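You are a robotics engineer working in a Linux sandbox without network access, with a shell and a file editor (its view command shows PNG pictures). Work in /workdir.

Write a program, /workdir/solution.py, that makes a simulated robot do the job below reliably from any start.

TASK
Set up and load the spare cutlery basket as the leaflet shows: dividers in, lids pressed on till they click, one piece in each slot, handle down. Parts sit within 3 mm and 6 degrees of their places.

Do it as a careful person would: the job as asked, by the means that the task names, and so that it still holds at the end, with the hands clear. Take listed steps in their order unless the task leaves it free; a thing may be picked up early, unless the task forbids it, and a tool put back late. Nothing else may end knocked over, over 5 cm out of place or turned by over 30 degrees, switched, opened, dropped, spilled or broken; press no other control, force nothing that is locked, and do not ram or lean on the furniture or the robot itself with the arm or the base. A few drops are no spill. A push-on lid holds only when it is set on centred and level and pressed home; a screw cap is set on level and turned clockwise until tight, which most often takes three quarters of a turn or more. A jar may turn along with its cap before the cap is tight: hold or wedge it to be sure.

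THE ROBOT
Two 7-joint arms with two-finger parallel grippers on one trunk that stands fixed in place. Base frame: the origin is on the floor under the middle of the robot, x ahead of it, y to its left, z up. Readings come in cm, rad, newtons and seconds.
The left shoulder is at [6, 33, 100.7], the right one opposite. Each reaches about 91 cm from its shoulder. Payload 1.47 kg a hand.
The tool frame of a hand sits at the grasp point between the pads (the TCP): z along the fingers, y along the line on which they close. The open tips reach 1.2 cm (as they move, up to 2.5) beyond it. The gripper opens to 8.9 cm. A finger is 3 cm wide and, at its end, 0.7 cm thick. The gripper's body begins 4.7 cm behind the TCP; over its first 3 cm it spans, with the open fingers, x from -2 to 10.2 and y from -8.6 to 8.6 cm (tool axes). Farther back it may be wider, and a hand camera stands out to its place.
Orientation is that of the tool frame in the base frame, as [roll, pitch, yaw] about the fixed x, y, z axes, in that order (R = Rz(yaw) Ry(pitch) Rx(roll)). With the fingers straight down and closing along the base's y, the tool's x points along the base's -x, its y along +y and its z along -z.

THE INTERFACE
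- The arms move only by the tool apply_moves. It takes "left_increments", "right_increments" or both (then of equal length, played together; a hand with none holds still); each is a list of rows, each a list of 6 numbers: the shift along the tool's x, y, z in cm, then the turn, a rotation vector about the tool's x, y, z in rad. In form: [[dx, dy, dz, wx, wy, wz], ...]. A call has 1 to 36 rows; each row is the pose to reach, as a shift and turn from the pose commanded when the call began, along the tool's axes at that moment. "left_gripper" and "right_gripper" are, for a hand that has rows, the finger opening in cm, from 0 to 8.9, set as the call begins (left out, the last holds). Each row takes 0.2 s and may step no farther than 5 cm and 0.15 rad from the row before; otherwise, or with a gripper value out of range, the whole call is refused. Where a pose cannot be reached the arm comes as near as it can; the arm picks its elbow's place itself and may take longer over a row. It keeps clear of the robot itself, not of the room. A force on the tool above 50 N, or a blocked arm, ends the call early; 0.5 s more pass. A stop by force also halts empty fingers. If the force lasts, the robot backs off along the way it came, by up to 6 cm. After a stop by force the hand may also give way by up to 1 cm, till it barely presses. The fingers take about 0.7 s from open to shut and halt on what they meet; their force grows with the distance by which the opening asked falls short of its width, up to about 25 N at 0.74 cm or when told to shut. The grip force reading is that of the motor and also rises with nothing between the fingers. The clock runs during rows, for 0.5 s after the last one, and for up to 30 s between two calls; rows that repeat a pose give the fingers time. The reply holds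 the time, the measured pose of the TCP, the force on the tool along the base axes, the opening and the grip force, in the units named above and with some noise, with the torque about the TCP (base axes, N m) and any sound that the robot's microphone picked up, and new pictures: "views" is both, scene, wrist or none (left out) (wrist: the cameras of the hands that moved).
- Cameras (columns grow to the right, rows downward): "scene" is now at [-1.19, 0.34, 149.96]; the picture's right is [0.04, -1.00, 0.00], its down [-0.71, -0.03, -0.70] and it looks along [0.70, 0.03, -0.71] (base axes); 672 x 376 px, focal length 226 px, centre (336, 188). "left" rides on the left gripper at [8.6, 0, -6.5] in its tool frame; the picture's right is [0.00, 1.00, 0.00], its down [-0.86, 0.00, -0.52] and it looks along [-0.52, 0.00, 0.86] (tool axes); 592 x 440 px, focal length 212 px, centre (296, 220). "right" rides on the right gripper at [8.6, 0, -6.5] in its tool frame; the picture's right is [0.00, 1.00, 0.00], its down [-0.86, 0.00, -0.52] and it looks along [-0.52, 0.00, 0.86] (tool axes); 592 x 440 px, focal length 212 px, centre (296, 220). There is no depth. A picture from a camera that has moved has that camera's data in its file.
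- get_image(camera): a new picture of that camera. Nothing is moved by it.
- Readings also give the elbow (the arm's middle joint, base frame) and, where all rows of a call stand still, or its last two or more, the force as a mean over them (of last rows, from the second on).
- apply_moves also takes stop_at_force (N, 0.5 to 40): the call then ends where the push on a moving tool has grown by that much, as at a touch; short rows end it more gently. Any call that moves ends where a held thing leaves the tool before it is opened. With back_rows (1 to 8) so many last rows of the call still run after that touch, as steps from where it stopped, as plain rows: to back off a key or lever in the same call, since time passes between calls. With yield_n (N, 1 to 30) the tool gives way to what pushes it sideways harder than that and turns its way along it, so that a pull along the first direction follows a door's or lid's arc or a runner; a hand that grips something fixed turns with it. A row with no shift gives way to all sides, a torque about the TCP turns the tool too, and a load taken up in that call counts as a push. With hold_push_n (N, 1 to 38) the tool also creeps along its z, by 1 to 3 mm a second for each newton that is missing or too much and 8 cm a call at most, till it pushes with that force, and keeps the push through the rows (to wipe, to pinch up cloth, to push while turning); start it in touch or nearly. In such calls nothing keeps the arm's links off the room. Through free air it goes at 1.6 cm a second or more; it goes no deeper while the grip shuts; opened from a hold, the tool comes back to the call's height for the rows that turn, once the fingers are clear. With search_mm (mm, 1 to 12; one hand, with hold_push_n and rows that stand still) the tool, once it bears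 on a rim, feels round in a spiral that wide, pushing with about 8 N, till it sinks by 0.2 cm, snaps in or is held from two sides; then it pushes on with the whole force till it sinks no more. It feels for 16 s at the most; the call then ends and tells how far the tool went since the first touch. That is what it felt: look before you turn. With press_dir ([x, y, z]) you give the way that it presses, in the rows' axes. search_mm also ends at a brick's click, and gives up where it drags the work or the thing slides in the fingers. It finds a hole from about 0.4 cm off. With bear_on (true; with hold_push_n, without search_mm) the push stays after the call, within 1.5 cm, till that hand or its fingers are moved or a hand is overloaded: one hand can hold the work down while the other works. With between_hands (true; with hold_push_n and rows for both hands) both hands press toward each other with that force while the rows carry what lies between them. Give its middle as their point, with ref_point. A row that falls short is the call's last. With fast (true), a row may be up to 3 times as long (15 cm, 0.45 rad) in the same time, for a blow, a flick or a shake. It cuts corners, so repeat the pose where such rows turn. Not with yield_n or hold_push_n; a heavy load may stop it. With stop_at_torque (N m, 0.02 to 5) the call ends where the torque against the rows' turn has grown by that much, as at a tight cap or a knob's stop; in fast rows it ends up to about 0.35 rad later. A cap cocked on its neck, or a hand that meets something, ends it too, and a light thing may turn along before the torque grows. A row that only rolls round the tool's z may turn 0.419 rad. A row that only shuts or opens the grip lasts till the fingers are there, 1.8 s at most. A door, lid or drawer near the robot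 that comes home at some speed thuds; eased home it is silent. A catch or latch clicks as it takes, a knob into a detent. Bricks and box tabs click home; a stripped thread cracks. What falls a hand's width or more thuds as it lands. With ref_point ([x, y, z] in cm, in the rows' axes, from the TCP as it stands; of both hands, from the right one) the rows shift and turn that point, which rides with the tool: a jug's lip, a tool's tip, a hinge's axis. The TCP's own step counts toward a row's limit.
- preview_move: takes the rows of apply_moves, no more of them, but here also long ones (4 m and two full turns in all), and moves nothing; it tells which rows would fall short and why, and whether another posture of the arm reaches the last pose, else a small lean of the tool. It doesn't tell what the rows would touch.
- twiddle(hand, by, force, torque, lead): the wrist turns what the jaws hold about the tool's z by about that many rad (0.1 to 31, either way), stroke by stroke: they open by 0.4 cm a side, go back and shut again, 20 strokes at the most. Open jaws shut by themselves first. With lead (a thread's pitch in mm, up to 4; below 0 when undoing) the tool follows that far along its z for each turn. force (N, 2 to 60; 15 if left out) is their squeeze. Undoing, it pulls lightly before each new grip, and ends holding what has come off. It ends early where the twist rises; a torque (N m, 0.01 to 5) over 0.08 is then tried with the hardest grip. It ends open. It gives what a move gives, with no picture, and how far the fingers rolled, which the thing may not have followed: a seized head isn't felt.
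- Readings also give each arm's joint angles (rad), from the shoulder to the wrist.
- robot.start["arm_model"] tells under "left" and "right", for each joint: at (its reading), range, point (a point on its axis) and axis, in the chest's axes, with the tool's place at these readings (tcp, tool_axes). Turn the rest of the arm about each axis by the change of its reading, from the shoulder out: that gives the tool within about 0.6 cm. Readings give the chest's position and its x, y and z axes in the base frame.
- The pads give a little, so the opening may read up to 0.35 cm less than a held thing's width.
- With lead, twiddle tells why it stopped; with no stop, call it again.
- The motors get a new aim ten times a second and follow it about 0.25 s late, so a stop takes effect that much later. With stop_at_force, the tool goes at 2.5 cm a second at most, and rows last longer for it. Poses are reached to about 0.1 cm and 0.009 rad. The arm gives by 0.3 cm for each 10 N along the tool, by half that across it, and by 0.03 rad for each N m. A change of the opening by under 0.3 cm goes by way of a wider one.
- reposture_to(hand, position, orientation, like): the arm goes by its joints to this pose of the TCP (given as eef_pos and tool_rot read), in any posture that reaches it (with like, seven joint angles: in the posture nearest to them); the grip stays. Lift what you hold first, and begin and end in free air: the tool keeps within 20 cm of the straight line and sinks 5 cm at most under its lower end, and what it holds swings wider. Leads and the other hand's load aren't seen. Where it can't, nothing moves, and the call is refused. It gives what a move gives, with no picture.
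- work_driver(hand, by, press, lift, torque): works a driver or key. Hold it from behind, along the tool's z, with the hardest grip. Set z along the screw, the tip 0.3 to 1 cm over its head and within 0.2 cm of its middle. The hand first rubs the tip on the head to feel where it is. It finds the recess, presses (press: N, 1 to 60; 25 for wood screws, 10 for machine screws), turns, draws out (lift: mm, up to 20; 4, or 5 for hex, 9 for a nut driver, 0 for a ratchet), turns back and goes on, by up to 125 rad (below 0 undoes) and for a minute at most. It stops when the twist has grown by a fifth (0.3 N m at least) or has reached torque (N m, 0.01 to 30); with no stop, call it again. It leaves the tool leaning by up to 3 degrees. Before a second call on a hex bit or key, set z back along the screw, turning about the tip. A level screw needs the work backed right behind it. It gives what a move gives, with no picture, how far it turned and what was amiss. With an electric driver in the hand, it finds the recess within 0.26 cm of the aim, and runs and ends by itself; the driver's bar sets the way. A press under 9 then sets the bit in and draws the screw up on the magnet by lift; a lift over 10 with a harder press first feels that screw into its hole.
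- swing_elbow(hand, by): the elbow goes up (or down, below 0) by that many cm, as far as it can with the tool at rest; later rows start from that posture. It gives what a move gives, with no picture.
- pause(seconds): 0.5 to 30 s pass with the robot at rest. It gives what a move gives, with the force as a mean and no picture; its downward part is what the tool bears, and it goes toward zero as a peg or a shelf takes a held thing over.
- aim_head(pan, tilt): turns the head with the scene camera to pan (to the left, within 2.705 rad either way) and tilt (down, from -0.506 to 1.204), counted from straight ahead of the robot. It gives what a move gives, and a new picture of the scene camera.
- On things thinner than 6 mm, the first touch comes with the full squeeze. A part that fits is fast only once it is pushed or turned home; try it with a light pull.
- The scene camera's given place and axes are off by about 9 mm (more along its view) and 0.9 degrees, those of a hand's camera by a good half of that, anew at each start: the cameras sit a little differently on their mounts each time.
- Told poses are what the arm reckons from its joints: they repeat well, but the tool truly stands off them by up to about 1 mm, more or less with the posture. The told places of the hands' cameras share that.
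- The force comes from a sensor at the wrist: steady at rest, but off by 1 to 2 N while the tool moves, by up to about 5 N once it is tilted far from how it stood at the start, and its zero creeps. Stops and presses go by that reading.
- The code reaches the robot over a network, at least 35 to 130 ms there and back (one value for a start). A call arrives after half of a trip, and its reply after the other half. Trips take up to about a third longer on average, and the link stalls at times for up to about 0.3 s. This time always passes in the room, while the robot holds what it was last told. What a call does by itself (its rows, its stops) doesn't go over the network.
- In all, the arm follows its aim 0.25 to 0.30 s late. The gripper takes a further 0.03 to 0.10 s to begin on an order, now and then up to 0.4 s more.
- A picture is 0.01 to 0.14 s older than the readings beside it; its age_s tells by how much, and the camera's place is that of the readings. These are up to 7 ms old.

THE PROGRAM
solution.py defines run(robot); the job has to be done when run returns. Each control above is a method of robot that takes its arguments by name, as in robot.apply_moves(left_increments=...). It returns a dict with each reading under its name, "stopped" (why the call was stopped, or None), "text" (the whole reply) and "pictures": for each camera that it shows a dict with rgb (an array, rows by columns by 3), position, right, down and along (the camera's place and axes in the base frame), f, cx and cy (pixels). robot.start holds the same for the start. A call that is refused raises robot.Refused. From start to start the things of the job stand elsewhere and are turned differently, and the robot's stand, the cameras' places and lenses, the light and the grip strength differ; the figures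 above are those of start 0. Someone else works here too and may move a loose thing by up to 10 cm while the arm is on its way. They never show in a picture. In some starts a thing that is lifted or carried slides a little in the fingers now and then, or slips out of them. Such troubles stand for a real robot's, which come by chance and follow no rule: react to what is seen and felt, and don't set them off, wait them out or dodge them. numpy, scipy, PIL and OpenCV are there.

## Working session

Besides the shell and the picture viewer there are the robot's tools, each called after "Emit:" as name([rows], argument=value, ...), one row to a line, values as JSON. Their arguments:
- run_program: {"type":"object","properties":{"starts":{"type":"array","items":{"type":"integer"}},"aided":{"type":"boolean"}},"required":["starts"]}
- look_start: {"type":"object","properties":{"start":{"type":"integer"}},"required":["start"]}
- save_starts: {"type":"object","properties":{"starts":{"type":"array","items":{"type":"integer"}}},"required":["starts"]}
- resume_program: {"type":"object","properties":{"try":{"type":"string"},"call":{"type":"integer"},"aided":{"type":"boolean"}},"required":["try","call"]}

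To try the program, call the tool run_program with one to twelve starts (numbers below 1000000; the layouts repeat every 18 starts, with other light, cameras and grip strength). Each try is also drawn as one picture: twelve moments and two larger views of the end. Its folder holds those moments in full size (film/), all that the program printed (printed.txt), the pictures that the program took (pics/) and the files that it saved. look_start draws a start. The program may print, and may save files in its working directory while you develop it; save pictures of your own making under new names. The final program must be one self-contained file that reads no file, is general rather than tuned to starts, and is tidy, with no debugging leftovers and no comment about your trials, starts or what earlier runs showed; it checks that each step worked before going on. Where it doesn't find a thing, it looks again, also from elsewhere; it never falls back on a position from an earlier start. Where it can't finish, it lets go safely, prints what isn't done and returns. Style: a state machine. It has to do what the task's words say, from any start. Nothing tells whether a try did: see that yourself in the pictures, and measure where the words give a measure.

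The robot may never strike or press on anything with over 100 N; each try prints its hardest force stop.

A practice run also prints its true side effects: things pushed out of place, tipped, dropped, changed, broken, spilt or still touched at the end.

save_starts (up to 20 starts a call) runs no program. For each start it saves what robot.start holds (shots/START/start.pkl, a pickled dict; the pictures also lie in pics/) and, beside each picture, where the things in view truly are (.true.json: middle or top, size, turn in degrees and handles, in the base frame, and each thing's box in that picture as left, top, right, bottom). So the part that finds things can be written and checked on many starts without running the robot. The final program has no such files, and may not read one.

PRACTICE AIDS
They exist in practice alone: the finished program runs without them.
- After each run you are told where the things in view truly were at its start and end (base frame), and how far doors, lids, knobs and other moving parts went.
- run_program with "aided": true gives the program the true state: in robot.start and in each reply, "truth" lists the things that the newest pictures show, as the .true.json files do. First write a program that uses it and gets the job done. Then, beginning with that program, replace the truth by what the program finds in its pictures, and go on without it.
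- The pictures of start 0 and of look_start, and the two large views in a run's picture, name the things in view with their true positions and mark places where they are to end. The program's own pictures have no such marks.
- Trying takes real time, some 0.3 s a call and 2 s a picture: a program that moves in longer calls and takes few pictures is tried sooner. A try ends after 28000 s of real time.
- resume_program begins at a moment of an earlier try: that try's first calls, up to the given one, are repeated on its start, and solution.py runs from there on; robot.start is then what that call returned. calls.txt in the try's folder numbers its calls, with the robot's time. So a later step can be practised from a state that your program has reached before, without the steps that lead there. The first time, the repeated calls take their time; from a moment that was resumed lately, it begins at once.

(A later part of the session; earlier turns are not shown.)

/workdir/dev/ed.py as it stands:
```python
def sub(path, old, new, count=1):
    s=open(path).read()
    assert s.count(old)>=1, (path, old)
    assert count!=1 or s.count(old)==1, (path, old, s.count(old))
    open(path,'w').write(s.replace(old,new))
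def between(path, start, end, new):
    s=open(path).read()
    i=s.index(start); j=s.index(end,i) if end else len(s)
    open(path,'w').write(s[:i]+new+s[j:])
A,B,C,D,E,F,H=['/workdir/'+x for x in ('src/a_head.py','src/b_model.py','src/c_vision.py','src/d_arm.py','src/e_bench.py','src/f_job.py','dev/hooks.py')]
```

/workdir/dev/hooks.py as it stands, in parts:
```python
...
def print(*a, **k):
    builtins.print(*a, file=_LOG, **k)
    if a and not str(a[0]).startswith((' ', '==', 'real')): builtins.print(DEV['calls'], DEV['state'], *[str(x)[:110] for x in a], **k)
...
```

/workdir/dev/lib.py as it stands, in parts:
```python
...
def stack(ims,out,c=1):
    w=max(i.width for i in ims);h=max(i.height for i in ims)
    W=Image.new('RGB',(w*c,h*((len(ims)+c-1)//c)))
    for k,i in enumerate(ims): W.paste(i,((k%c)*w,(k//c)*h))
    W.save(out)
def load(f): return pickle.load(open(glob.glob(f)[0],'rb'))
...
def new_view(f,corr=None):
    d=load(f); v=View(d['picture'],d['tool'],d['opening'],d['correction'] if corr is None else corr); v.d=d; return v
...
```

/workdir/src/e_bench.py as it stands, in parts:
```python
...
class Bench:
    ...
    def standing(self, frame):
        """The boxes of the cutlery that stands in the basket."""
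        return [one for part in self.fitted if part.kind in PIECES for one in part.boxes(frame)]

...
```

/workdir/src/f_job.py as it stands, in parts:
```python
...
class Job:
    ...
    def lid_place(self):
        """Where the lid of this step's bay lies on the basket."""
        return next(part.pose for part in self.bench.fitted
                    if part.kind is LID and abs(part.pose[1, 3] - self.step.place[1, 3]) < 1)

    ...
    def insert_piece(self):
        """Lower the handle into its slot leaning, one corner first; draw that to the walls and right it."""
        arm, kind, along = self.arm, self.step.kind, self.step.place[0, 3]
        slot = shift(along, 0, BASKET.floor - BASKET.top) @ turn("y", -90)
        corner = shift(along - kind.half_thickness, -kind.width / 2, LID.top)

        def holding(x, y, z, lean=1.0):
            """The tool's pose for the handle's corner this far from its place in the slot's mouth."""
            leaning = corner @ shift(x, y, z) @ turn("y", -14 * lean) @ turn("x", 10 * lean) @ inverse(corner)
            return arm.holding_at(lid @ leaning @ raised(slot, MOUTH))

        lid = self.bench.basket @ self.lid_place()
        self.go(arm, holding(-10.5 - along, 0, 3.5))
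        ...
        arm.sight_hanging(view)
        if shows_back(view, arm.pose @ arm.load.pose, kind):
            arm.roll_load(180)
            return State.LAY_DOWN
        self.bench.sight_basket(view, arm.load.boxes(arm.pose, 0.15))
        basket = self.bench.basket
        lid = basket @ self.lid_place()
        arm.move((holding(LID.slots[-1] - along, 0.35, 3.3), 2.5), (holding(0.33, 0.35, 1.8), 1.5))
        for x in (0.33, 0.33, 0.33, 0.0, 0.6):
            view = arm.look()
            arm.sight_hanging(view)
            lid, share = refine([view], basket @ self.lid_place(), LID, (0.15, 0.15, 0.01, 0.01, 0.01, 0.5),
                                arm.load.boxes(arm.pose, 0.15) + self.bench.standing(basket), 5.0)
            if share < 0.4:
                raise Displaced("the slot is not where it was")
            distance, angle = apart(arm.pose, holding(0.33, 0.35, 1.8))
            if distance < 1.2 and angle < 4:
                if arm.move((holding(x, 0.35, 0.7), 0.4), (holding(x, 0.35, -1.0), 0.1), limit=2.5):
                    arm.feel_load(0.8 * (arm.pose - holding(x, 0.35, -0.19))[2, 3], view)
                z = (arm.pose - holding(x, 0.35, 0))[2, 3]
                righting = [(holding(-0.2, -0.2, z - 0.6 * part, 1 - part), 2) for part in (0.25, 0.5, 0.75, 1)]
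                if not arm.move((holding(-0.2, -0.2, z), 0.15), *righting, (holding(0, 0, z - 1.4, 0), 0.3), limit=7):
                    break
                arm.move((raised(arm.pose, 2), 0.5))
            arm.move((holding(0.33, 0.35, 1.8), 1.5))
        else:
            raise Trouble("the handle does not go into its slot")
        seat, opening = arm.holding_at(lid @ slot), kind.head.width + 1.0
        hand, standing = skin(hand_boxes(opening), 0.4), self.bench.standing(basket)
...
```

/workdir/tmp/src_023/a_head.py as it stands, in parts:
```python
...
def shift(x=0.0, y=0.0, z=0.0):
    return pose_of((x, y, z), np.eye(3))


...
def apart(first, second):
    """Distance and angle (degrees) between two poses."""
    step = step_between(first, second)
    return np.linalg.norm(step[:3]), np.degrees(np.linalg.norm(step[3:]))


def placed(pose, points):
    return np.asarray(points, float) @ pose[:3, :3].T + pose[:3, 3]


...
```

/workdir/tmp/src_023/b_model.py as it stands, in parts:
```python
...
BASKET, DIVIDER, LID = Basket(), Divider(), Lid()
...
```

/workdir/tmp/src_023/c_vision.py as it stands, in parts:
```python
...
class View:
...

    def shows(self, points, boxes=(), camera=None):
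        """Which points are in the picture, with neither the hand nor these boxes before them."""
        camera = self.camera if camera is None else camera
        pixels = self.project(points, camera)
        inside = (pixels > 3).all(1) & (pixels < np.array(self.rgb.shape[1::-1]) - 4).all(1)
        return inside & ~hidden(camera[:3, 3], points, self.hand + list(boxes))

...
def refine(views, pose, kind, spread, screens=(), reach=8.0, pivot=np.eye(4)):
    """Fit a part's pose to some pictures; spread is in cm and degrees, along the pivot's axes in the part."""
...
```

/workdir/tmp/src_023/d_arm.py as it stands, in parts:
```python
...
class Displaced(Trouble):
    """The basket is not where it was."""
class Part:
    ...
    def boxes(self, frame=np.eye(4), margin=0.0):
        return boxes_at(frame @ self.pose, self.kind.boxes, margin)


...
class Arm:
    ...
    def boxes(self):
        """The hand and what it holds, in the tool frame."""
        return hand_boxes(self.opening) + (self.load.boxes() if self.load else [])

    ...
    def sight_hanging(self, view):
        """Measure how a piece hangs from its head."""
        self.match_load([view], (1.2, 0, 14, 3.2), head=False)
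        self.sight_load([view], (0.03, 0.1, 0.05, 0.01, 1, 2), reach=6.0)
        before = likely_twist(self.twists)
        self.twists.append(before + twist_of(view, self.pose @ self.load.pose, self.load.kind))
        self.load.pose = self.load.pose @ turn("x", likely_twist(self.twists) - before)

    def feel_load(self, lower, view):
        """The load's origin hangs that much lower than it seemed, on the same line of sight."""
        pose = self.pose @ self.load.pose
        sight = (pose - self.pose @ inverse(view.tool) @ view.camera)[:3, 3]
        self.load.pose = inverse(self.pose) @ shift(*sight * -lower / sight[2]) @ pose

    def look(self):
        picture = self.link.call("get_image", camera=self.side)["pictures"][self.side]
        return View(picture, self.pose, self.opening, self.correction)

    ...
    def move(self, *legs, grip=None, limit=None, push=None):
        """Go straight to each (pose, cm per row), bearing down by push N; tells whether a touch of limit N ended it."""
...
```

```bash
cd /workdir; export OMP_NUM_THREADS=1; cat > tmp/e2.py <<'EOF'
import sys; sys.path.insert(0,'dev')
from ed import *
between(D,'    def feel_load(self, lower, view):','    def look(self):','')
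sub(C,'''    def shows(self, points, boxes=(), camera=None):''','''    def lifted(self, pose, point, height):
        """A pose moved along the line of sight to one of its points, till it lies that much higher."""
        sight = placed(pose, point) - self.camera[:3, 3]
        return shift(*sight * height / sight[2]) @ pose

    def shows(self, points, boxes=(), camera=None):''')
sub(F,'''        """Lower the handle into its slot leaning, one corner first; draw that to the walls and right it."""''',
'''        """Lower the handle into its slot leaning, one corner first; draw that to the walls and right it.

        Where it touches tells how far off the lid truly is; if it then jams, it stood on the lid's top.
        """''')
sub(F,'''        for x in (0.33, 0.33, 0.33, 0.0, 0.6):
            view = arm.look()
            arm.sight_hanging(view)
            lid, share = refine([view], basket @ self.lid_place(), LID, (0.15, 0.15, 0.01, 0.01, 0.01, 0.5),
                                arm.load.boxes(arm.pose, 0.15) + self.bench.standing(basket), 5.0)
            if share < 0.4:
                raise Displaced("the slot is not where it was")
            distance, angle = apart(arm.pose, holding(0.33, 0.35, 1.8))
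            if distance < 1.2 and angle < 4:
                if arm.move((holding(x, 0.35, 0.7), 0.4), (holding(x, 0.35, -1.0), 0.1), limit=2.5):
                    arm.feel_load(0.8 * (arm.pose - holding(x, 0.35, -0.19))[2, 3], view)
                z = (arm.pose - holding(x, 0.35, 0))[2, 3]
''','''        tops = [0.0]
        for x in (0.33, 0.33, 0.33, 0.6, 0.0, 0.33):
            view = arm.look()
            arm.sight_hanging(view)
            lid, share = refine([view], basket @ self.lid_place(), LID, (0.15, 0.15, 0.01, 0.01, 0.01, 0.5),
                                arm.load.boxes(arm.pose, 0.15) + self.bench.standing(basket), 5.0)
            if share < 0.4:
                raise Displaced("the slot is not where it was")
            lid = view.lifted(lid, corner[:3, 3], np.median(tops))
            distance, angle = apart(arm.pose, holding(0.33, 0.35, 1.8))
            if distance < 1.2 and angle < 4:
                if arm.move((holding(x, 0.35, 0.7), 0.4), (holding(x, 0.35, -1.0), 0.1), limit=2.5):
                    z = (arm.pose - holding(x, 0.35, 0))[2, 3]
                    tops.append(np.median(tops) + z)
                    lid = view.lifted(lid, corner[:3, 3], 0.8 * (z + 0.19))
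                z = (arm.pose - holding(x, 0.35, 0))[2, 3]
''')
EOF
python3 tmp/e2.py; cat dev/sum.py; python3 dev/sum.py 023 | cut -c1-220; cat dev/x_drops.py
```

```text
"""Troubles and retries of some runs."""
import sys,re,glob
for d in sorted(glob.glob(f'/workdir/runs/{sys.argv[1]}*')):
    L=open(max(glob.glob(d+'/printed.txt')+glob.glob(d+'/**/log.txt',recursive=True),key=lambda f:len(open(f).read()))).read().split('\n'); print('#',d[14:]); state=''; looks=0; out=[]; t=0
    usual={'insert_divider':3,'set_lid':1,'insert_piece':3,'press_lid':2}
    for l in L+['== end']:
        m=re.match(r'  (\d+) t(\d+)',l)
        if m: t=m.group(2); c=m.group(1)
        if l.startswith('=='):
            n=state.split(' ')[0]
            if looks>usual.get(n,99): print('   retries',looks-usual[n],state)
            state=l[3:]; looks=0
        elif l.startswith('  look'): looks+=1
        elif l and not l.startswith((' ','real')): print(f'   [{state.split(" (")[0]}; call {c} t{t}]',l[:200])
        elif 'thud' in l or 'left the tool' in l: print('   ',state.split(' (')[0],re.sub(r' q \[[^]]*\]','',l)[:220])
# 023_start84
   retries 1 set_lid lid 1 (call 106, cpu 68, real 533)
    hand_over dinner fork 1   193 t403 l app 5 [50.43, 41.06, 93.87] F [-0.4, 0.5, -0.5] w 0.0 heard: thud stopped in row 5 (left hand): the held thing left the tool; the commanded pose is now the measured one
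   [hand_over dinner fork 1; call 193 t403] dinner fork 1: the part slipped out of the fingers
   retries 2 insert_piece dinner fork 1 (call 235, cpu 93, real 840)
    insert_piece dinner fork 2   277 t554 r app 6 [48.71, 3.36, 109.27] F [0.4, 0.5, -0.7] w 0.0 heard: thud stopped in row 5 (right hand): the held thing left the tool; the commanded pose is now the measured one
   [insert_piece dinner fork 2; call 277 t554] dinner fork 2: the part slipped out of the fingers
   [insert_piece cake fork 1; call 502 t998] cake fork 1: the handle does not go into its slot
   retries 3 insert_piece cake fork 1 (call 471, cpu 144, real 1474)
    hand_over cake fork 1   522 t1042 l rep  [47.96, 2.1, 93.69] F [0.1, -0.7, 0.1] w 0.0 heard: thud stopped (left hand): the held thing left the tool; the commanded pose is now the measured one
   [hand_over cake fork 1; call 522 t1042] cake fork 1: the part slipped out of the fingers
   retries 4 insert_piece cake fork 1 (call 574, cpu 171, real 1766)
   [choose cake fork 2; call 629 t1258] cake fork 2: no loose cake fork is to be seen
   [choose cake fork 3; call 702 t1392] cake fork 3: no loose cake fork is to be seen
   [choose cake fork 3; call 716 t1420] cake fork 3: no loose cake fork is to be seen
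   [choose cake fork 3; call 730 t1445] cake fork 3: no loose cake fork is to be seen
   [choose cake fork 3; call 744 t1475] cake fork 3: no loose cake fork is to be seen
   [choose cake fork 3; call 759 t1505] cake fork 3: no loose cake fork is to be seen
   [choose cake fork 3; call 773 t1531] cake fork 3: no loose cake fork is to be seen
   [choose cake fork 3; call 787 t1562] cake fork 3: no loose cake fork is to be seen
   [choose cake fork 3; call 802 t1593] cake fork 3: no loose cake fork is to be seen
   [finish cake fork 3; call 802 t1593] Not done: cake fork 3, coffee spoon 1, coffee spoon 2, coffee spoon 3
# 023_start85
   [finish ; call 567 t1093] The basket is set up and loaded.
# 023_start86
   retries 2 set_lid lid 1 (call 106, cpu 71, real 547)
   retries 1 insert_piece cake fork 3 (call 472, cpu 143, real 1516)
   [finish ; call 586 t1174] The basket is set up and loaded.
# 023_start87
   retries 1 set_lid lid 4 (call 180, cpu 73, real 756)
   [finish ; call 658 t1294] The basket is set up and loaded.
# 023_start88
   retries 1 set_lid lid 1 (call 103, cpu 67, real 522)
    hand_over dinner fork 1   195 t412 l rep  [44.92, -11.58, 88.64] F [-0.6, -0.2, -0.6] w 0.0 heard: thud
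   [hand_over dinner fork 1; call 195 t412] dinner fork 1: the part slipped out of the fingers
   [pick dinner fork 3; call 286 t596] dinner fork 3: the fingers did not get hold of the dinner fork
   [pick dinner fork 3; call 312 t654] dinner fork 3: the fingers did not get hold of the dinner fork
   [pick dinner fork 3; call 336 t705] dinner fork 3: the dinner fork is not where it was
   [insert_piece coffee spoon 1; call 613 t1241] coffee spoon 1: reposture_to was refused: it found no way there; nothing moved
   [finish ; call 700 t1406] The basket is set up and loaded.
# 023_start89
   retries 1 set_lid lid 3 (call 153, cpu 70, real 663)
   [finish ; call 642 t1285] The basket is set up and loaded.
# 023_start90
    set_lid lid 3   159 t333 r app 4 [60.93, -30.36, 94.56] F [-0.6, 0.0, 0.4] w 0.0 stopped in row 4 (right hand): the held thing left the tool; the commanded pose is now the measured one
   [set_lid lid 3; call 159 t333] lid 3: the part slipped out of the fingers
   retries 1 insert_piece soup spoon 1 (call 344, cpu 114, real 1152)
    lay_down coffee spoon 1   560 t1118 r app 8 [71.55, -37.15, 105.99] F [-0.3, -0.3, 0.4] w 0.0 heard: thud stopped in row 8 (right hand): the held thing left the tool; the commanded pose is now the measured one
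   [lay_down coffee spoon 1; call 560 t1118] coffee spoon 1: the part slipped out of the fingers
   [hand_over coffee spoon 3; call 691 t1381] coffee spoon 3: the part slipped out of the fingers
   [finish ; call 736 t1457] The basket is set up and loaded.
# 023_start91
   retries 1 insert_piece cake fork 1 (call 399, cpu 124, real 1292)
   [pick coffee spoon 3; call 556 t1081] coffee spoon 3: the part slipped out of the fingers
   [finish ; call 603 t1165] The basket is set up and loaded.
# 023_start92
   [finish ; call 566 t1086] The basket is set up and loaded.
# 023_start93
    press_lid lid 3   161 t340 l app 4 [63.19, -15.23, 86.83] F [-0.2, -0.3, 1.5] w 2.6 stopped in row 3 (left hand): the held thing left the tool; the commanded pose is now the measured one
   [press_lid lid 3; call 161 t340] lid 3: the left arm was stopped: stopped in row 3 (left hand): the held thing left the tool; the commanded pose is now the measured one
   [finish ; call 625 t1183] The basket is set up and loaded.
# 023_start94
   [finish ; call 657 t1306] The basket is set up and loaded.
# 023_start95
   [pick lid 1; call 109 t250] lid 1: the part slipped out of the fingers
   retries 1 set_lid lid 2 (call 156, cpu 74, real 646)
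   [pick lid 4; call 201 t421] lid 4: the fingers did not get hold of the lid
    insert_piece dinner fork 2   294 t603 r rep  [48.76, 8.37, 115.01] F [0.7, -0.9, 0.9] w 0.0 heard: thud
   [insert_piece dinner fork 2; call 294 t603] dinner fork 2: the part slipped out of the fingers
   [finish ; call 670 t1324] The basket is set up and loaded.

# Made-up slips of cutlery at random moments; a step that fails is skipped.
_order, _close, _finish = Arm.order, Arm.close, Job.finish
def _close2(self, *a):
    _close(self, *a); DEV['since'] = 0
def _order2(self, control, goal, **a):
    job = DEV['job']; rng = DEV.setdefault('rng', np.random.default_rng(DEV['seed']))
    if (self.load and self.load.kind in PIECES and not DEV.get('busy') and apart(self.pose, goal)[0] > 2 and not job.other(self).load
            and DEV['state'] in ('pick', 'hand_over', 'insert_piece') and 'stop_at_force' not in a and DEV.get('last') != job.step.label):
        DEV['since'] += 1
        if rng.random() < (0.10 if DEV['since'] <= 2 else 0.04):
            DEV['busy'] = True; DEV['last'] = job.step.label
            try:
                p = self.pose; step = step_between(p, goal); f = rng.uniform(0.1, 0.6); pts = skin(self.boxes(), 1.5); obs = [TABLE] + job.bench.obstacles()
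                way = [p @ nudge(step * g) for g in (f / 2, f, min(f + 0.25, 1))]
                free = DEV['state'] == 'pick' or min(clearance(placed(w, pts), obs) for w in way) > 1
                if free: self.move((way[1], 3))
                print('     DROP', DEV['state'], DEV['since'], free, _show(self.pose @ self.load.pose))
                self.load = None
                self.move(*[(way[2], 3)] * bool(free), grip=min(self.opening + 1.5, 8))
            finally: DEV['busy'] = False
            raise Trouble('made-up slip')
    return _order(self, control, goal, **a)
def _finish2(self):
    if self.todo and self.step.kind in PIECES and not any(arm.load for arm in self.arms):
        print('GAVE UP', self.todo.pop(0).label); self.troubles, self.tried, self.searches = [], [], 0
        with suppress(Trouble): self.clear_hands()
        return State.CHOOSE
    return _finish(self)
Arm.order, Arm.close, Job.finish = _order2, _close2, _finish2
```

```bash
cd /workdir; export OMP_NUM_THREADS=1; python3 dev/tl.py 023_start88 195 380 | cut -c1-190 | grep -v "fit Assembly" | head -230
```

```text
  195 t412 l rep  [44.92, -11.58, 88.64] F [-0.6, -0.2, -0.6] w 0.0 heard: thud
dinner fork 1: the part slipped out of the fingers
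 plan left [53.59 31.61 76.2 0.01 0. 0.59] cost 3.91 (0, np.int64(1), np.False_)
== pick dinner fork 1 (call 216
 fit dinner fork share 0.61 at [54.35 31.66 76.43] [ 0. -0.16 179.69]
 fit dinner fork share 0.52 at [54.43 26.91 75.78] [ 0.4 0.42 -178.41]
 fit dinner fork share 0.61 at [63.45 31.61 76.4 ] [-0. 0.17 -0.3 ]
 match moved [0. 0. 0.] [ 0. -0. -0.]
 fit dinner fork share 0.59 at [63.45 31.61 76.43] [ 0. 0. -0.31]
== hand_over dinner fork 1 (call 224
 match moved [-0.15 0. 0. ] [0. 0. 0.]
 fit dinner fork share 1.00 at [ 48.2 -18.01 81.68] [ -0.08 -0.26 -89.85]
 fit Head share 1.00 at [48.03 -8.23 81.61] [ -0.09 -0.87 -89.86]
== insert_piece dinner fork 1 (call 236
 match moved [-0.15 0. 0. ] [ 0. -0. -0.8]
 fit dinner fork share 0.96 at [51.49 0.16 96.47] [ 143.21 -72.88 -142.09]
 twist -3.9
 shows back False
 match moved [0. 0. 0.] [0. 0. 0.]
 fit dinner fork share 0.95 at [65.55 0.38 94.93] [ 146.95 -72.4 -145.67]
 twist -0.9
 fit lid share 0.87 at [64.42 1.81 82.7 ] [-0. -0. 0.17]
  244 t506 r app 21 [62.85, -1.17, 101.48] F [0.3, 0.6, -0.4] w 2.44 stopped in row 16 (right hand): the force on the tool changed
 plan left [53.57 27.28 76.19 0.01 0. -0.06] cost 4.12 (0, np.int64(2), np.False_)
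== pick dinner fork 2 (call 249
 fit dinner fork share 0.90 at [54.48 27.27 75.9 ] [ 0.11 1.22 -179.74]
 fit dinner fork share 0.90 at [63.57 27.31 76.11] [-0.09 -1.14 0.25]
 match moved [-0.15 -0. 0.6 ] [0. 0. 0.]
 fit dinner fork share 0.71 at [63.44 27.29 76.48] [0. 0. 0.15]
== hand_over dinner fork 2 (call 256
 match moved [-0.15 0. 0. ] [0. 1. 0.]
 fit dinner fork share 0.90 at [ 48.22 -17.94 81.59] [ -0.09 1.21 -89.35]
 fit Head share 1.00 at [47.93 -8.23 81.75] [ -0.09 0.25 -89.5 ]
== insert_piece dinner fork 2 (call 267
 match moved [0. 0. 0.] [-0. -1. -0.8]
 fit dinner fork share 0.95 at [51.56 0.03 96.59] [ 146.23 -71.86 -144.82]
 twist -1.7
 shows back False
 match moved [-0.15 0. 0. ] [-0. 0. -0.8]
 fit dinner fork share 0.98 at [62.34 0.42 94.72] [ 144.8 -72.89 -143.79]
 twist -7.1
 fit lid share 0.85 at [64.41 1.82 82.7 ] [-0. -0. 0.09]
  275 t572 r app 21 [59.64, -1.2, 101.38] F [-0.1, 0.4, -0.5] w 2.44 stopped in row 16 (right hand): the force on the tool changed
 plan left [48.04 -5.59 76.2 -0.01 -0. -9.65] cost 5.10 (0, np.int64(46), np.False_)
== pick dinner fork 3 (call 280
 fit dinner fork share 0.63 at [48.99 -5.81 76.33] [ -0.08 -0.06 164.03]
 fit dinner fork share 0.70 at [57.9 -7.8 76.38] [ 0.07 0.37 -12.52]
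 match moved [-0.75 -0. 0.6 ] [0. 0. 0.]
 fit dinner fork share 0.50 at [57.15 -7.65 77.04] [ -0. 0. -12.62]
dinner fork 3: the fingers did not get hold of the dinner fork
 plan left [47.99 -5.6 76.2 -0.01 -0. -9.47] cost 6.60 (0, np.int64(46), np.False_)
== pick dinner fork 3 (call 305
 fit dinner fork share 0.67 at [49.02 -5.82 76.41] [ -0.07 -0.71 167.73]
 fit dinner fork share 0.69 at [57.91 -7.75 76.3 ] [ 0.06 0.77 -12.24]
 match moved [-0.75 -0. 0.6 ] [0. 0. 0.]
 fit dinner fork share 0.42 at [57.13 -7.61 77.03] [ -0. 0. -12.37]
dinner fork 3: the fingers did not get hold of the dinner fork
 plan left [ 56.87 -7.59 76.2 0.01 0. 166.89] cost 8.86 (0, np.int64(57), np.False_)
== pick dinner fork 3 (call 330
 fit dinner fork share 0.49 at [46.73 -5.35 77.25] [ 0.18 -1.12 168.35]
 match moved [-0.45 -0. -0.8 ] [-0. -0. -0.]
 fit dinner fork share 0.58 at [55.16 -7.04 76.47] [ 0. -0. -11.36]
 plan left [ 45.56 -5.11 76.47 0. -0. -11.36] cost 4.32 (0, np.int64(4), np.False_)
== pick dinner fork 3 (call 334
 fit dinner fork share 0.68 at [48.9 -5.78 76.32] [ -0.05 -0.03 164.91]
 fit dinner fork share 0.44 at [54.99 -7.09 76.71] [ 0.01 -0.21 -11.78]
dinner fork 3: the dinner fork is not where it was
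 plan right [47.92 -5.58 76.2 -0.01 -0. -8.15] cost 6.90 (0, np.int64(9), np.False_)
== pick dinner fork 3 (call 355
 fit dinner fork share 0.73 at [48.75 -5.69 76.48] [ 0.37 0.32 165.64]
 fit dinner fork share 0.00 at [56.05 -5.81 76.2 ] [ 0. 0. 149.5]
 fit dinner fork share 0.40 at [57.52 -7.54 77.23] [ 0.07 0.25 -11.55]
 match moved [-0.75 0. 0.6 ] [0. 0. 0.]
 fit dinner fork share 0.68 at [56.84 -7.78 77.07] [ 0. 0. -14.33]
== hand_over dinner fork 3 (call 362
 match moved [ 0.3 0. -0.6] [-0. -8. -0.]
 fit dinner fork share 0.56 at [48.04 7.62 82.48] [-0.06 -8.03 89.05]
 fit Head share 0.01 at [47.9 -2.09 81.11] [-0.06 -8.26 89.04]
 match moved [-0.15 -0. -0.6 ] [ -0. -24. -0.]
 fit dinner fork share 0.63 at [48.11 6.77 85.09] [ -0.03 -23.95 89.76]
 fit Head share 0.36 at [48.03 -2.21 81.1 ] [ -0.06 -21.8 89.81]
 match moved [ 0. 0. -0.6] [-0. -9. 0.]
 fit dinner fork share 0.64 at [48.16 7.36 82.59] [ 0.3 -9. 89.66]
 fit Head share 0.66 at [48.08 -2.31 81.06] [ 0.26 -8.02 90.05]
 match moved [0. 0. 0.] [ 0. -1. 0.]
 fit dinner fork share 1.00 at [48.14 7.54 82.01] [-0.43 -1.15 90.54]
 fit Head share 1.00 at [48.28 -2.23 81.81] [-0.43 -0.83 90.78]
```

```bash
cd /workdir; python3 dev/sum.py 022 | grep -v "retries\|thud" | cut -c1-160 | awk '/made-up slip/{n++; next} {print} END{print n, "made-up slips"}'
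```

```text
# 022_start200
   [pick lid 3; call 147 t317] lid 3: the fingers did not get hold of the lid
   [choose dinner fork 2; call 369 t734] dinner fork 2: no loose dinner fork is to be seen
   [choose dinner fork 2; call 407 t817] dinner fork 2: no loose dinner fork is to be seen
   [choose dinner fork 2; call 445 t897] dinner fork 2: no loose dinner fork is to be seen
   [choose dinner fork 2; call 483 t978] dinner fork 2: no loose dinner fork is to be seen
   [choose dinner fork 2; call 521 t1059] dinner fork 2: no loose dinner fork is to be seen
   [choose dinner fork 2; call 559 t1138] dinner fork 2: no loose dinner fork is to be seen
   [choose dinner fork 2; call 585 t1193] GAVE UP dinner fork 2
   [choose dinner fork 3; call 641 t1316] dinner fork 3: no loose dinner fork is to be seen
   [choose dinner fork 3; call 679 t1398] dinner fork 3: no loose dinner fork is to be seen
   [choose dinner fork 3; call 717 t1483] dinner fork 3: no loose dinner fork is to be seen
   [choose dinner fork 3; call 755 t1566] dinner fork 3: no loose dinner fork is to be seen
   [choose dinner fork 3; call 793 t1651] dinner fork 3: no loose dinner fork is to be seen
   [choose dinner fork 3; call 831 t1735] GAVE UP dinner fork 3
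   [choose soup spoon 2; call 932 t1921] soup spoon 2: no loose soup spoon is to be seen
   [choose soup spoon 2; call 949 t1953] soup spoon 2: no loose soup spoon is to be seen
   [choose soup spoon 2; call 965 t1984] soup spoon 2: no loose soup spoon is to be seen
   [choose soup spoon 2; call 981 t2018] soup spoon 2: no loose soup spoon is to be seen
   [choose soup spoon 2; call 998 t2051] soup spoon 2: no loose soup spoon is to be seen
   [choose soup spoon 2; call 1014 t2084] soup spoon 2: no loose soup spoon is to be seen
   [choose soup spoon 2; call 1030 t2121] soup spoon 2: no loose soup spoon is to be seen
   [recover soup spoon 2; call 1030 t2121] GAVE UP soup spoon 2
   [choose soup spoon 3; call 1054 t2165] soup spoon 3: no loose soup spoon is to be seen
   [choose soup spoon 3; call 1068 t2193] soup spoon 3: no loose soup spoon is to be seen
   [choose soup spoon 3; call 1082 t2221] soup spoon 3: no loose soup spoon is to be seen
   [choose soup spoon 3; call 1096 t2252] soup spoon 3: no loose soup spoon is to be seen
   [choose soup spoon 3; call 1111 t2282] soup spoon 3: no loose soup spoon is to be seen
   [choose soup spoon 3; call 1125 t2308] soup spoon 3: no loose soup spoon is to be seen
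   [choose soup spoon 3; call 1139 t2340] soup spoon 3: no loose soup spoon is to be seen
   [choose soup spoon 3; call 1154 t2370] soup spoon 3: no loose soup spoon is to be seen
   [recover soup spoon 3; call 1154 t2370] GAVE UP soup spoon 3
   [finish ; call 1358 t2734] The basket is set up and loaded.
# 022_start201
    press_lid lid 3   162 t342 l app 4 [62.38, -15.43, 87.0] F [-0.1, -0.8, 2.5] w 2.6 stopped in row 3 (left hand): the held thing left the tool; the commanded
   [press_lid lid 3; call 162 t342] lid 3: the left arm was stopped: stopped in row 3 (left hand): the held thing left the tool; the commanded pose is now the m
   [finish ; call 708 t1381] The basket is set up and loaded.
# 022_start202
   [insert_divider divider 1; call 51 t128] divider 1: the divider is not seen in its grooves
    press_lid lid 1   135 t284 l app 3 [76.29, 1.74, 87.03] F [-0.3, -0.4, 0.7] w 2.6 stopped in row 3 (left hand): the held thing left the tool; the commanded 
   [press_lid lid 1; call 135 t284] lid 1: the left arm was stopped: stopped in row 3 (left hand): the held thing left the tool; the commanded pose is now the m
   [drag coffee spoon 3; call 926 t1736] coffee spoon 3: there is no way to reach a coffee spoon
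   [drag coffee spoon 3; call 940 t1765] coffee spoon 3: there is no way to reach a coffee spoon
   [drag coffee spoon 3; call 954 t1795] coffee spoon 3: there is no way to reach a coffee spoon
   [drag coffee spoon 3; call 969 t1824] coffee spoon 3: there is no way to reach a coffee spoon
   [drag coffee spoon 3; call 983 t1852] coffee spoon 3: there is no way to reach a coffee spoon
   [drag coffee spoon 3; call 997 t1881] coffee spoon 3: there is no way to reach a coffee spoon
   [drag coffee spoon 3; call 1012 t1909] coffee spoon 3: there is no way to reach a coffee spoon
   [recover coffee spoon 3; call 1012 t1909] GAVE UP coffee spoon 3
   [finish ; call 1014 t1913] The basket is set up and loaded.
# 022_start203
   [finish ; call 848 t1747] The basket is set up and loaded.
# 022_start204
   [choose coffee spoon 2; call 694 t1372] coffee spoon 2: no loose coffee spoon is to be seen
   [choose coffee spoon 2; call 710 t1403] coffee spoon 2: no loose coffee spoon is to be seen
   [choose coffee spoon 2; call 726 t1433] coffee spoon 2: no loose coffee spoon is to be seen
   [choose coffee spoon 2; call 740 t1461] coffee spoon 2: no loose coffee spoon is to be seen
   [choose coffee spoon 2; call 757 t1492] coffee spoon 2: no loose coffee spoon is to be seen
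   [choose coffee spoon 2; call 773 t1522] coffee spoon 2: no loose coffee spoon is to be seen
   [choose coffee spoon 2; call 787 t1550] coffee spoon 2: no loose coffee spoon is to be seen
   [choose coffee spoon 2; call 804 t1582] coffee spoon 2: no loose coffee spoon is to be seen
   [recover coffee spoon 2; call 804 t1582] GAVE UP coffee spoon 2
   [choose coffee spoon 3; call 829 t1629] coffee spoon 3: no loose coffee spoon is to be seen
   [choose coffee spoon 3; call 846 t1662] coffee spoon 3: no loose coffee spoon is to be seen
   [choose coffee spoon 3; call 863 t1697] coffee spoon 3: no loose coffee spoon is to be seen
   [choose coffee spoon 3; call 878 t1728] coffee spoon 3: no loose coffee spoon is to be seen
   [choose coffee spoon 3; call 896 t1760] coffee spoon 3: no loose coffee spoon is to be seen
   [choose coffee spoon 3; call 913 t1791] coffee spoon 3: no loose coffee spoon is to be seen
   [choose coffee spoon 3; call 928 t1822] coffee spoon 3: no loose coffee spoon is to be seen
   [choose coffee spoon 3; call 946 t1854] coffee spoon 3: no loose coffee spoon is to be seen
   [recover coffee spoon 3; call 946 t1854] GAVE UP coffee spoon 3
   [finish ; call 948 t1855] The basket is set up and loaded.
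# 022_start205
   [hand_over coffee spoon 2; call 751 t1482] coffee spoon 2: reposture_to was refused: it found no way there; nothing moved
   [finish ; call 896 t1745] The basket is set up and loaded.
# 022_start206
   [pick cake fork 3; call 646 t1226] cake fork 3: the fingers met something above the cake fork
   [finish ; call 901 t1707] The basket is set up and loaded.
# 022_start207
   [drag coffee spoon 3; call 694 t1331] coffee spoon 3: there is no way to take a coffee spoon
   [drag coffee spoon 3; call 711 t1363] coffee spoon 3: there is no way to take a coffee spoon
   [drag coffee spoon 3; call 725 t1389] coffee spoon 3: there is no way to take a coffee spoon
   [drag coffee spoon 3; call 739 t1416] coffee spoon 3: there is no way to reach a coffee spoon
   [drag coffee spoon 3; call 754 t1443] coffee spoon 3: there is no way to take a coffee spoon
   [drag coffee spoon 3; call 768 t1469] coffee spoon 3: there is no way to take a coffee spoon
   [drag coffee spoon 3; call 782 t1495] coffee spoon 3: there is no way to take a coffee spoon
   [drag coffee spoon 3; call 797 t1522] coffee spoon 3: there is no way to take a coffee spoon
   [recover coffee spoon 3; call 797 t1522] GAVE UP coffee spoon 3
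   [finish ; call 799 t1523] The basket is set up and loaded.
# 022_start208
   [pick dinner fork 3; call 294 t606] dinner fork 3: the fingers did not get hold of the dinner fork
   [pick dinner fork 3; call 340 t700] dinner fork 3: the fingers met something above the dinner fork
   [hand_over dinner fork 3; call 372 t764] dinner fork 3: the dinner fork does not sit in the fingers as it should
   [pick dinner fork 3; call 385 t786] dinner fork 3: the dinner fork is not where it was
   [choose soup spoon 3; call 562 t1129] soup spoon 3: no loose soup spoon is to be seen
   [choose soup spoon 3; call 576 t1154] soup spoon 3: no loose soup spoon is to be seen
   [choose soup spoon 3; call 590 t1183] soup spoon 3: no loose soup spoon is to be seen
   [choose soup spoon 3; call 602 t1209] soup spoon 3: no loose soup spoon is to be seen
   [choose soup spoon 3; call 617 t1237] soup spoon 3: no loose soup spoon is to be seen
   [choose soup spoon 3; call 631 t1264] soup spoon 3: no loose soup spoon is to be seen
   [choose soup spoon 3; call 643 t1290] soup spoon 3: no loose soup spoon is to be seen
   [recover soup spoon 3; call 643 t1290] GAVE UP soup spoon 3
   [finish ; call 979 t1908] The basket is set up and loaded.
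# 022_start209
    press_lid lid 3   162 t347 l app 4 [63.15, -15.63, 87.03] F [-1.3, 0.0, 2.4] w 2.59 stopped in row 3 (left hand): the held thing left the tool; the commande
   [press_lid lid 3; call 162 t347] lid 3: the left arm was stopped: stopped in row 3 (left hand): the held thing left the tool; the commanded pose is now the m
   [choose soup spoon 3; call 560 t1152] GAVE UP soup spoon 3
   [finish ; call 864 t1728] The basket is set up and loaded.
49 made-up slips
```

```bash
cd /workdir; for s in 200 202 204 207 208 209; do echo "# $s"; grep -n "DROP\|GAVE UP\|^== choose.*\(fork\|spoon\) 1 \|slipped" runs/022_start$s/log.txt | grep -v "== choose" | cut -c1-150; grep -m1 -A0 "loose divider" runs/022_start$s/log.txt; done; cat dev/slips.py
```

```text
# 200
483:     DROP insert_piece 4 True [  56.58   11.35   86.91  145.17  -73.44 -143.5 ]
654:     DROP insert_piece 3 True [  53.81   11.19   93.1   145.16  -72.81 -143.29]
1383:GAVE UP dinner fork 2
2014:GAVE UP dinner fork 3
2035:     DROP pick 1 True [53.6  32.28 77.23 -0.18  0.27  0.3 ]
2170:     DROP hand_over 2 True [50.64 27.14 87.2  -0.03 -0.02  0.68]
2502:GAVE UP soup spoon 2
2829:GAVE UP soup spoon 3
     loose divider [48.05  9.62 74.79 -0.    0.04  0.48] [48.05  9.62 78.44]
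# 202
535:     DROP insert_piece 2 True [ 60.95  -2.15  91.2   13.44 -14.61 -82.27]
687:     DROP insert_piece 1 True [ 63.01 -11.15  86.19   0.42  -0.8  -90.18]
824:     DROP pick 1 True [68.66 22.42 77.81  0.13  0.21  0.18]
956:     DROP pick 1 True [68.68 17.37 78.94  0.08 -0.13  0.44]
1088:     DROP pick 1 True [68.65 12.19 77.34 -0.28  0.1   0.37]
1248:     DROP pick 1 True [ 63.22 -12.35  76.89   0.08   0.27 -89.57]
1466:     DROP hand_over 2 True [ 68.53 -32.63  88.01   0.08   0.1    0.04]
1652:     DROP pick 1 True [ 63.26 -12.43  77.06  -0.08  -0.07 -90.74]
1922:     DROP insert_piece 4 True [  69.77  -16.12   86.96  141.3   -72.89 -138.94]
2161:GAVE UP coffee spoon 3
     loose divider [63.12 -0.21 74.79  0.    0.02  0.16] [63.12 -0.21 78.44]
# 204
466:     DROP insert_piece 1 True [ 42.98  -8.84  85.2   -0.37  -2.11 -90.18]
771:     DROP insert_piece 2 True [ 40.82  -4.49  88.58  40.28 -43.33 -75.51]
999:     DROP insert_piece 3 True [  48.66  -10.35   89.43  144.7   -72.84 -143.34]
1270:     DROP hand_over 2 True [ 46.18 -37.11  85.97  -0.36   0.21   0.18]
1674:GAVE UP coffee spoon 2
1949:GAVE UP coffee spoon 3
     loose divider [43.   -0.31 74.79  0.    0.02  0.22] [43.01 -0.31 78.44]
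# 207
383:     DROP hand_over 4 True [ 55.87  -3.62  89.95   0.09   0.1  -89.87]
667:     DROP pick 1 True [63.58 27.23 77.11  0.03 -0.07  0.58]
870:     DROP pick 1 True [63.53 17.12 79.34  0.03  0.1   0.19]
1288:     DROP insert_piece 4 True [  66.85  -11.6    86.94  145.87  -72.67 -144.14]
1738:GAVE UP coffee spoon 3
     loose divider [58.24  4.75 74.79 -0.    0.03  0.43] [58.25  4.75 78.44]
# 208
400:     DROP insert_piece 2 True [ 44.98  -6.63  90.86  34.79 -37.74 -75.79]
1103:     DROP insert_piece 3 True [  53.65   -9.25   89.22  145.07  -72.95 -144.44]
1387:GAVE UP soup spoon 3
1550:     DROP pick 1 True [ 53.38 -37.68  78.01   0.03  -0.02   0.18]
1708:     DROP insert_piece 3 True [ 50.   -31.38  91.73  -3.51  -2.92 103.86]
     loose divider [47.98 -5.14 74.8   0.    0.    0.01] [47.98 -5.14 78.45]
# 209
738:     DROP insert_piece 1 True [ 48.07 -13.71  86.72  -0.05  -0.23 -89.91]
891:     DROP insert_piece 3 True [  53.66   -9.74   90.38  144.89  -72.73 -143.19]
1186:GAVE UP soup spoon 3
1543:     DROP insert_piece 2 True [ 47.9  -28.13  90.9  -41.6  -59.26  79.49]
1693:     DROP hand_over 2 True [ 53.58 -50.91  83.6    0.2    0.1    0.23]
     loose divider [47.81 -5.3  74.8  -0.    0.01  0.08] [47.81 -5.3  78.45]
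import sys,re,glob
for d in sorted(glob.glob(f'/workdir/runs/{sys.argv[1]}*')):
    L=open(max(glob.glob(d+'/printed.txt')+glob.glob(d+'/log.txt'),key=lambda f:len(open(f).read()))).read().split('\n')
    w={'l':0,'r':0}; tc={}; state=''; n=0
    for l in L:
        if l.startswith('=='): state=l[3:].split(' (')[0]
        m=re.match(r'  (\d+) t(\d+) (\w) (\w+) (\d*) ?\[([^]]*)\].* w ([\d.]+)',l)
        if m:
            h=m.group(3); x=float(m.group(7)); p=[float(v) for v in m.group(6).split(',')]
            if m.group(5)=='1' and 0.2<x<w[h]-0.5: tc[h]=(int(m.group(2)),p,int(m.group(1))); n+=1
            w[h]=x; last=(h,int(m.group(2)),p,int(m.group(1)))
        if 'slipped out' in l and not l.startswith(' '):
            h,t,p,c=last; t0,p0,c0=tc[h]
            print(d[14:],state,'call',c,'calls since grip',c-c0,'s',t-t0,'moved',[round(a-b,1) for a,b in zip(p,p0)],'grip no',n)
```

```bash
cd /workdir; for b in 012 013 014 015 016 017 018 019 020 023; do python3 dev/slips.py $b 2>/dev/null; done | cut -c1-150; ls runs | cut -c1-3 | sort | uniq -c | tr '\n' ' '
```

```text
015_start21 set_lid lid 2 call 108 calls since grip 2 s 4 moved [-0.1, 0.1, 11.1] grip no 5
015_start22 insert_piece dinner fork 1 call 195 calls since grip 4 s 8 moved [0.0, 0.0, 10.1] grip no 10
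015_start24 pick dinner fork 1 call 174 calls since grip 1 s 2 moved [-0.1, 0.1, 5.8] grip no 8
016_start26 pick lid 3 call 152 calls since grip 1 s 2 moved [-0.0, 0.0, 6.0] grip no 6
016_start35 pick divider 3 call 72 calls since grip 1 s 2 moved [-0.1, 0.1, 6.0] grip no 3
016_start35 hand_over coffee spoon 3 call 658 calls since grip 2 s 6 moved [-0.0, -0.1, 5.9] grip no 42
016_start35 hand_over coffee spoon 3 call 686 calls since grip 2 s 7 moved [-7.8, 0.1, 21.2] grip no 43
017_start36 pick divider 1 call 37 calls since grip 1 s 2 moved [-0.0, -0.0, 6.0] grip no 1
017_start36 pick divider 3 call 92 calls since grip 1 s 2 moved [0.1, -0.1, 6.0] grip no 4
017_start41 set_lid lid 2 call 129 calls since grip 2 s 3 moved [-0.1, -0.1, 5.8] grip no 5
017_start41 pick lid 3 call 181 calls since grip 1 s 2 moved [-0.1, 0.1, 6.0] grip no 7
017_start42 hand_over cake fork 2 call 401 calls since grip 2 s 6 moved [-0.9, 9.2, 4.4] grip no 24
017_start44 insert_divider divider 1 call 42 calls since grip 4 s 5 moved [15.4, -1.1, 9.9] grip no 1
017_start45 pick divider 1 call 37 calls since grip 1 s 2 moved [0.1, -0.1, 6.0] grip no 1
017_start46 set_lid lid 2 call 111 calls since grip 3 s 7 moved [8.3, -6.7, 15.8] grip no 5
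017_start46 pick dinner fork 1 call 222 calls since grip 1 s 2 moved [0.0, -0.0, 6.1] grip no 9
017_start46 insert_piece coffee spoon 2 call 778 calls since grip 5 s 9 moved [-5.8, -4.4, 6.7] grip no 33
017_start47 hand_over coffee spoon 1 call 514 calls since grip 2 s 4 moved [-0.2, 13.5, 6.6] grip no 29
018_start59 insert_divider divider 2 call 56 calls since grip 4 s 6 moved [16.3, -1.9, 9.9] grip no 2
019_start67 pick divider 3 call 84 calls since grip 1 s 2 moved [-0.0, 0.1, 6.0] grip no 3
019_start69 pick divider 2 call 64 calls since grip 1 s 2 moved [-0.1, 0.0, 6.0] grip no 2
019_start69 pick coffee spoon 1 call 636 calls since grip 1 s 2 moved [0.1, 0.1, 6.0] grip no 35
023_start84 hand_over dinner fork 1 call 193 calls since grip 2 s 5 moved [-6.0, 0.0, 15.9] grip no 8
023_start84 insert_piece dinner fork 2 call 277 calls since grip 6 s 12 moved [0.7, 25.8, 26.3] grip no 12
023_start84 hand_over cake fork 1 call 522 calls since grip 3 s 5 moved [-0.0, -0.1, 15.9] grip no 26
023_start88 hand_over dinner fork 1 call 195 calls since grip 3 s 7 moved [-11.8, -47.6, 10.3] grip no 8
023_start90 set_lid lid 3 call 159 calls since grip 2 s 4 moved [0.1, -0.1, 16.1] grip no 6
023_start90 lay_down coffee spoon 1 call 560 calls since grip 2 s 9 moved [-0.0, -0.0, 27.9] grip no 32
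023_start90 hand_over coffee spoon 3 call 691 calls since grip 4 s 11 moved [-0.2, -18.6, 6.6] grip no 42
023_start91 pick coffee spoon 3 call 556 calls since grip 1 s 2 moved [0.0, 0.0, 6.0] grip no 31
023_start95 pick lid 1 call 109 calls since grip 1 s 2 moved [-0.0, -0.0, 6.0] grip no 4
023_start95 insert_piece dinner fork 2 call 294 calls since grip 5 s 10 moved [1.1, 25.8, 32.3] grip no 12
      1 002       1 003       1 004       1 005       1 006       1 007       1 008       4 009       4 010       4 011       4 012       2 013       4 014       4 015       8 016      12 017      12 018      12 019       6 020      12 021      10 022      12 023 
```

```bash
cd /workdir; export OMP_NUM_THREADS=1; ls runs/023_start88/v0[23]*pick* runs/022_start208/v0[23]*pick* runs/022_start206/v06*pick*; cat > tmp/h3.py <<'EOF'
import sys; sys.path.insert(0,'dev')
from lib import *
fs=sum([glob.glob(f'runs/{p}*') for p in ('023_start88/v0283','023_start88/v0309','023_start88/v033[2-6]_pick','023_start88/v0358','022_start208/v029?_pick','022_start208/v033?_pick','022_start208/v038?_pick','022_start206/v064?_pick')],[])
ims=[]
for f in fs:
    v=new_view(f); im=Image.fromarray(np.asarray(v.d['picture']['rgb'])); ImageDraw.Draw(im).text((3,3),f[5:],fill=(255,255,0)); ims.append(im)
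stack(ims[:9],'tmp/h3.png',3); print(fs)
EOF
python3 tmp/h3.py
```

```text
runs/022_start206/v0602_pick_r.pkl
runs/022_start206/v0644_pick_r.pkl
runs/022_start206/v0672_pick_r.pkl
runs/022_start208/v0226_pick_l.pkl
runs/022_start208/v0258_pick_l.pkl
runs/022_start208/v0291_pick_l.pkl
runs/022_start208/v0317_pick_l.pkl
runs/022_start208/v0323_pick_r.pkl
runs/022_start208/v0328_pick_l.pkl
runs/022_start208/v0333_pick_r.pkl
runs/022_start208/v0338_pick_l.pkl
runs/022_start208/v0363_pick_l.pkl
runs/022_start208/v0386_pick_l.pkl
runs/023_start88/v0220_pick_l.pkl
runs/023_start88/v0252_pick_l.pkl
runs/023_start88/v0283_pick_l.pkl
runs/023_start88/v0309_pick_l.pkl
runs/023_start88/v0334_pick_l.pkl
runs/023_start88/v0337_pick_l.pkl
runs/023_start88/v0358_pick_r.pkl
['runs/023_start88/v0283_pick_l.pkl', 'runs/023_start88/v0309_pick_l.pkl', 'runs/023_start88/v0334_pick_l.pkl', 'runs/023_start88/v0358_pick_r.pkl', 'runs/022_start208/v0291_pick_l.pkl', 'runs/022_start208/v0333_pick_r.pkl', 'runs/022_start208/v0338_pick_l.pkl', 'runs/022_start208/v0386_pick_l.pkl', 'runs/022_start206/v0644_pick_r.pkl']
```

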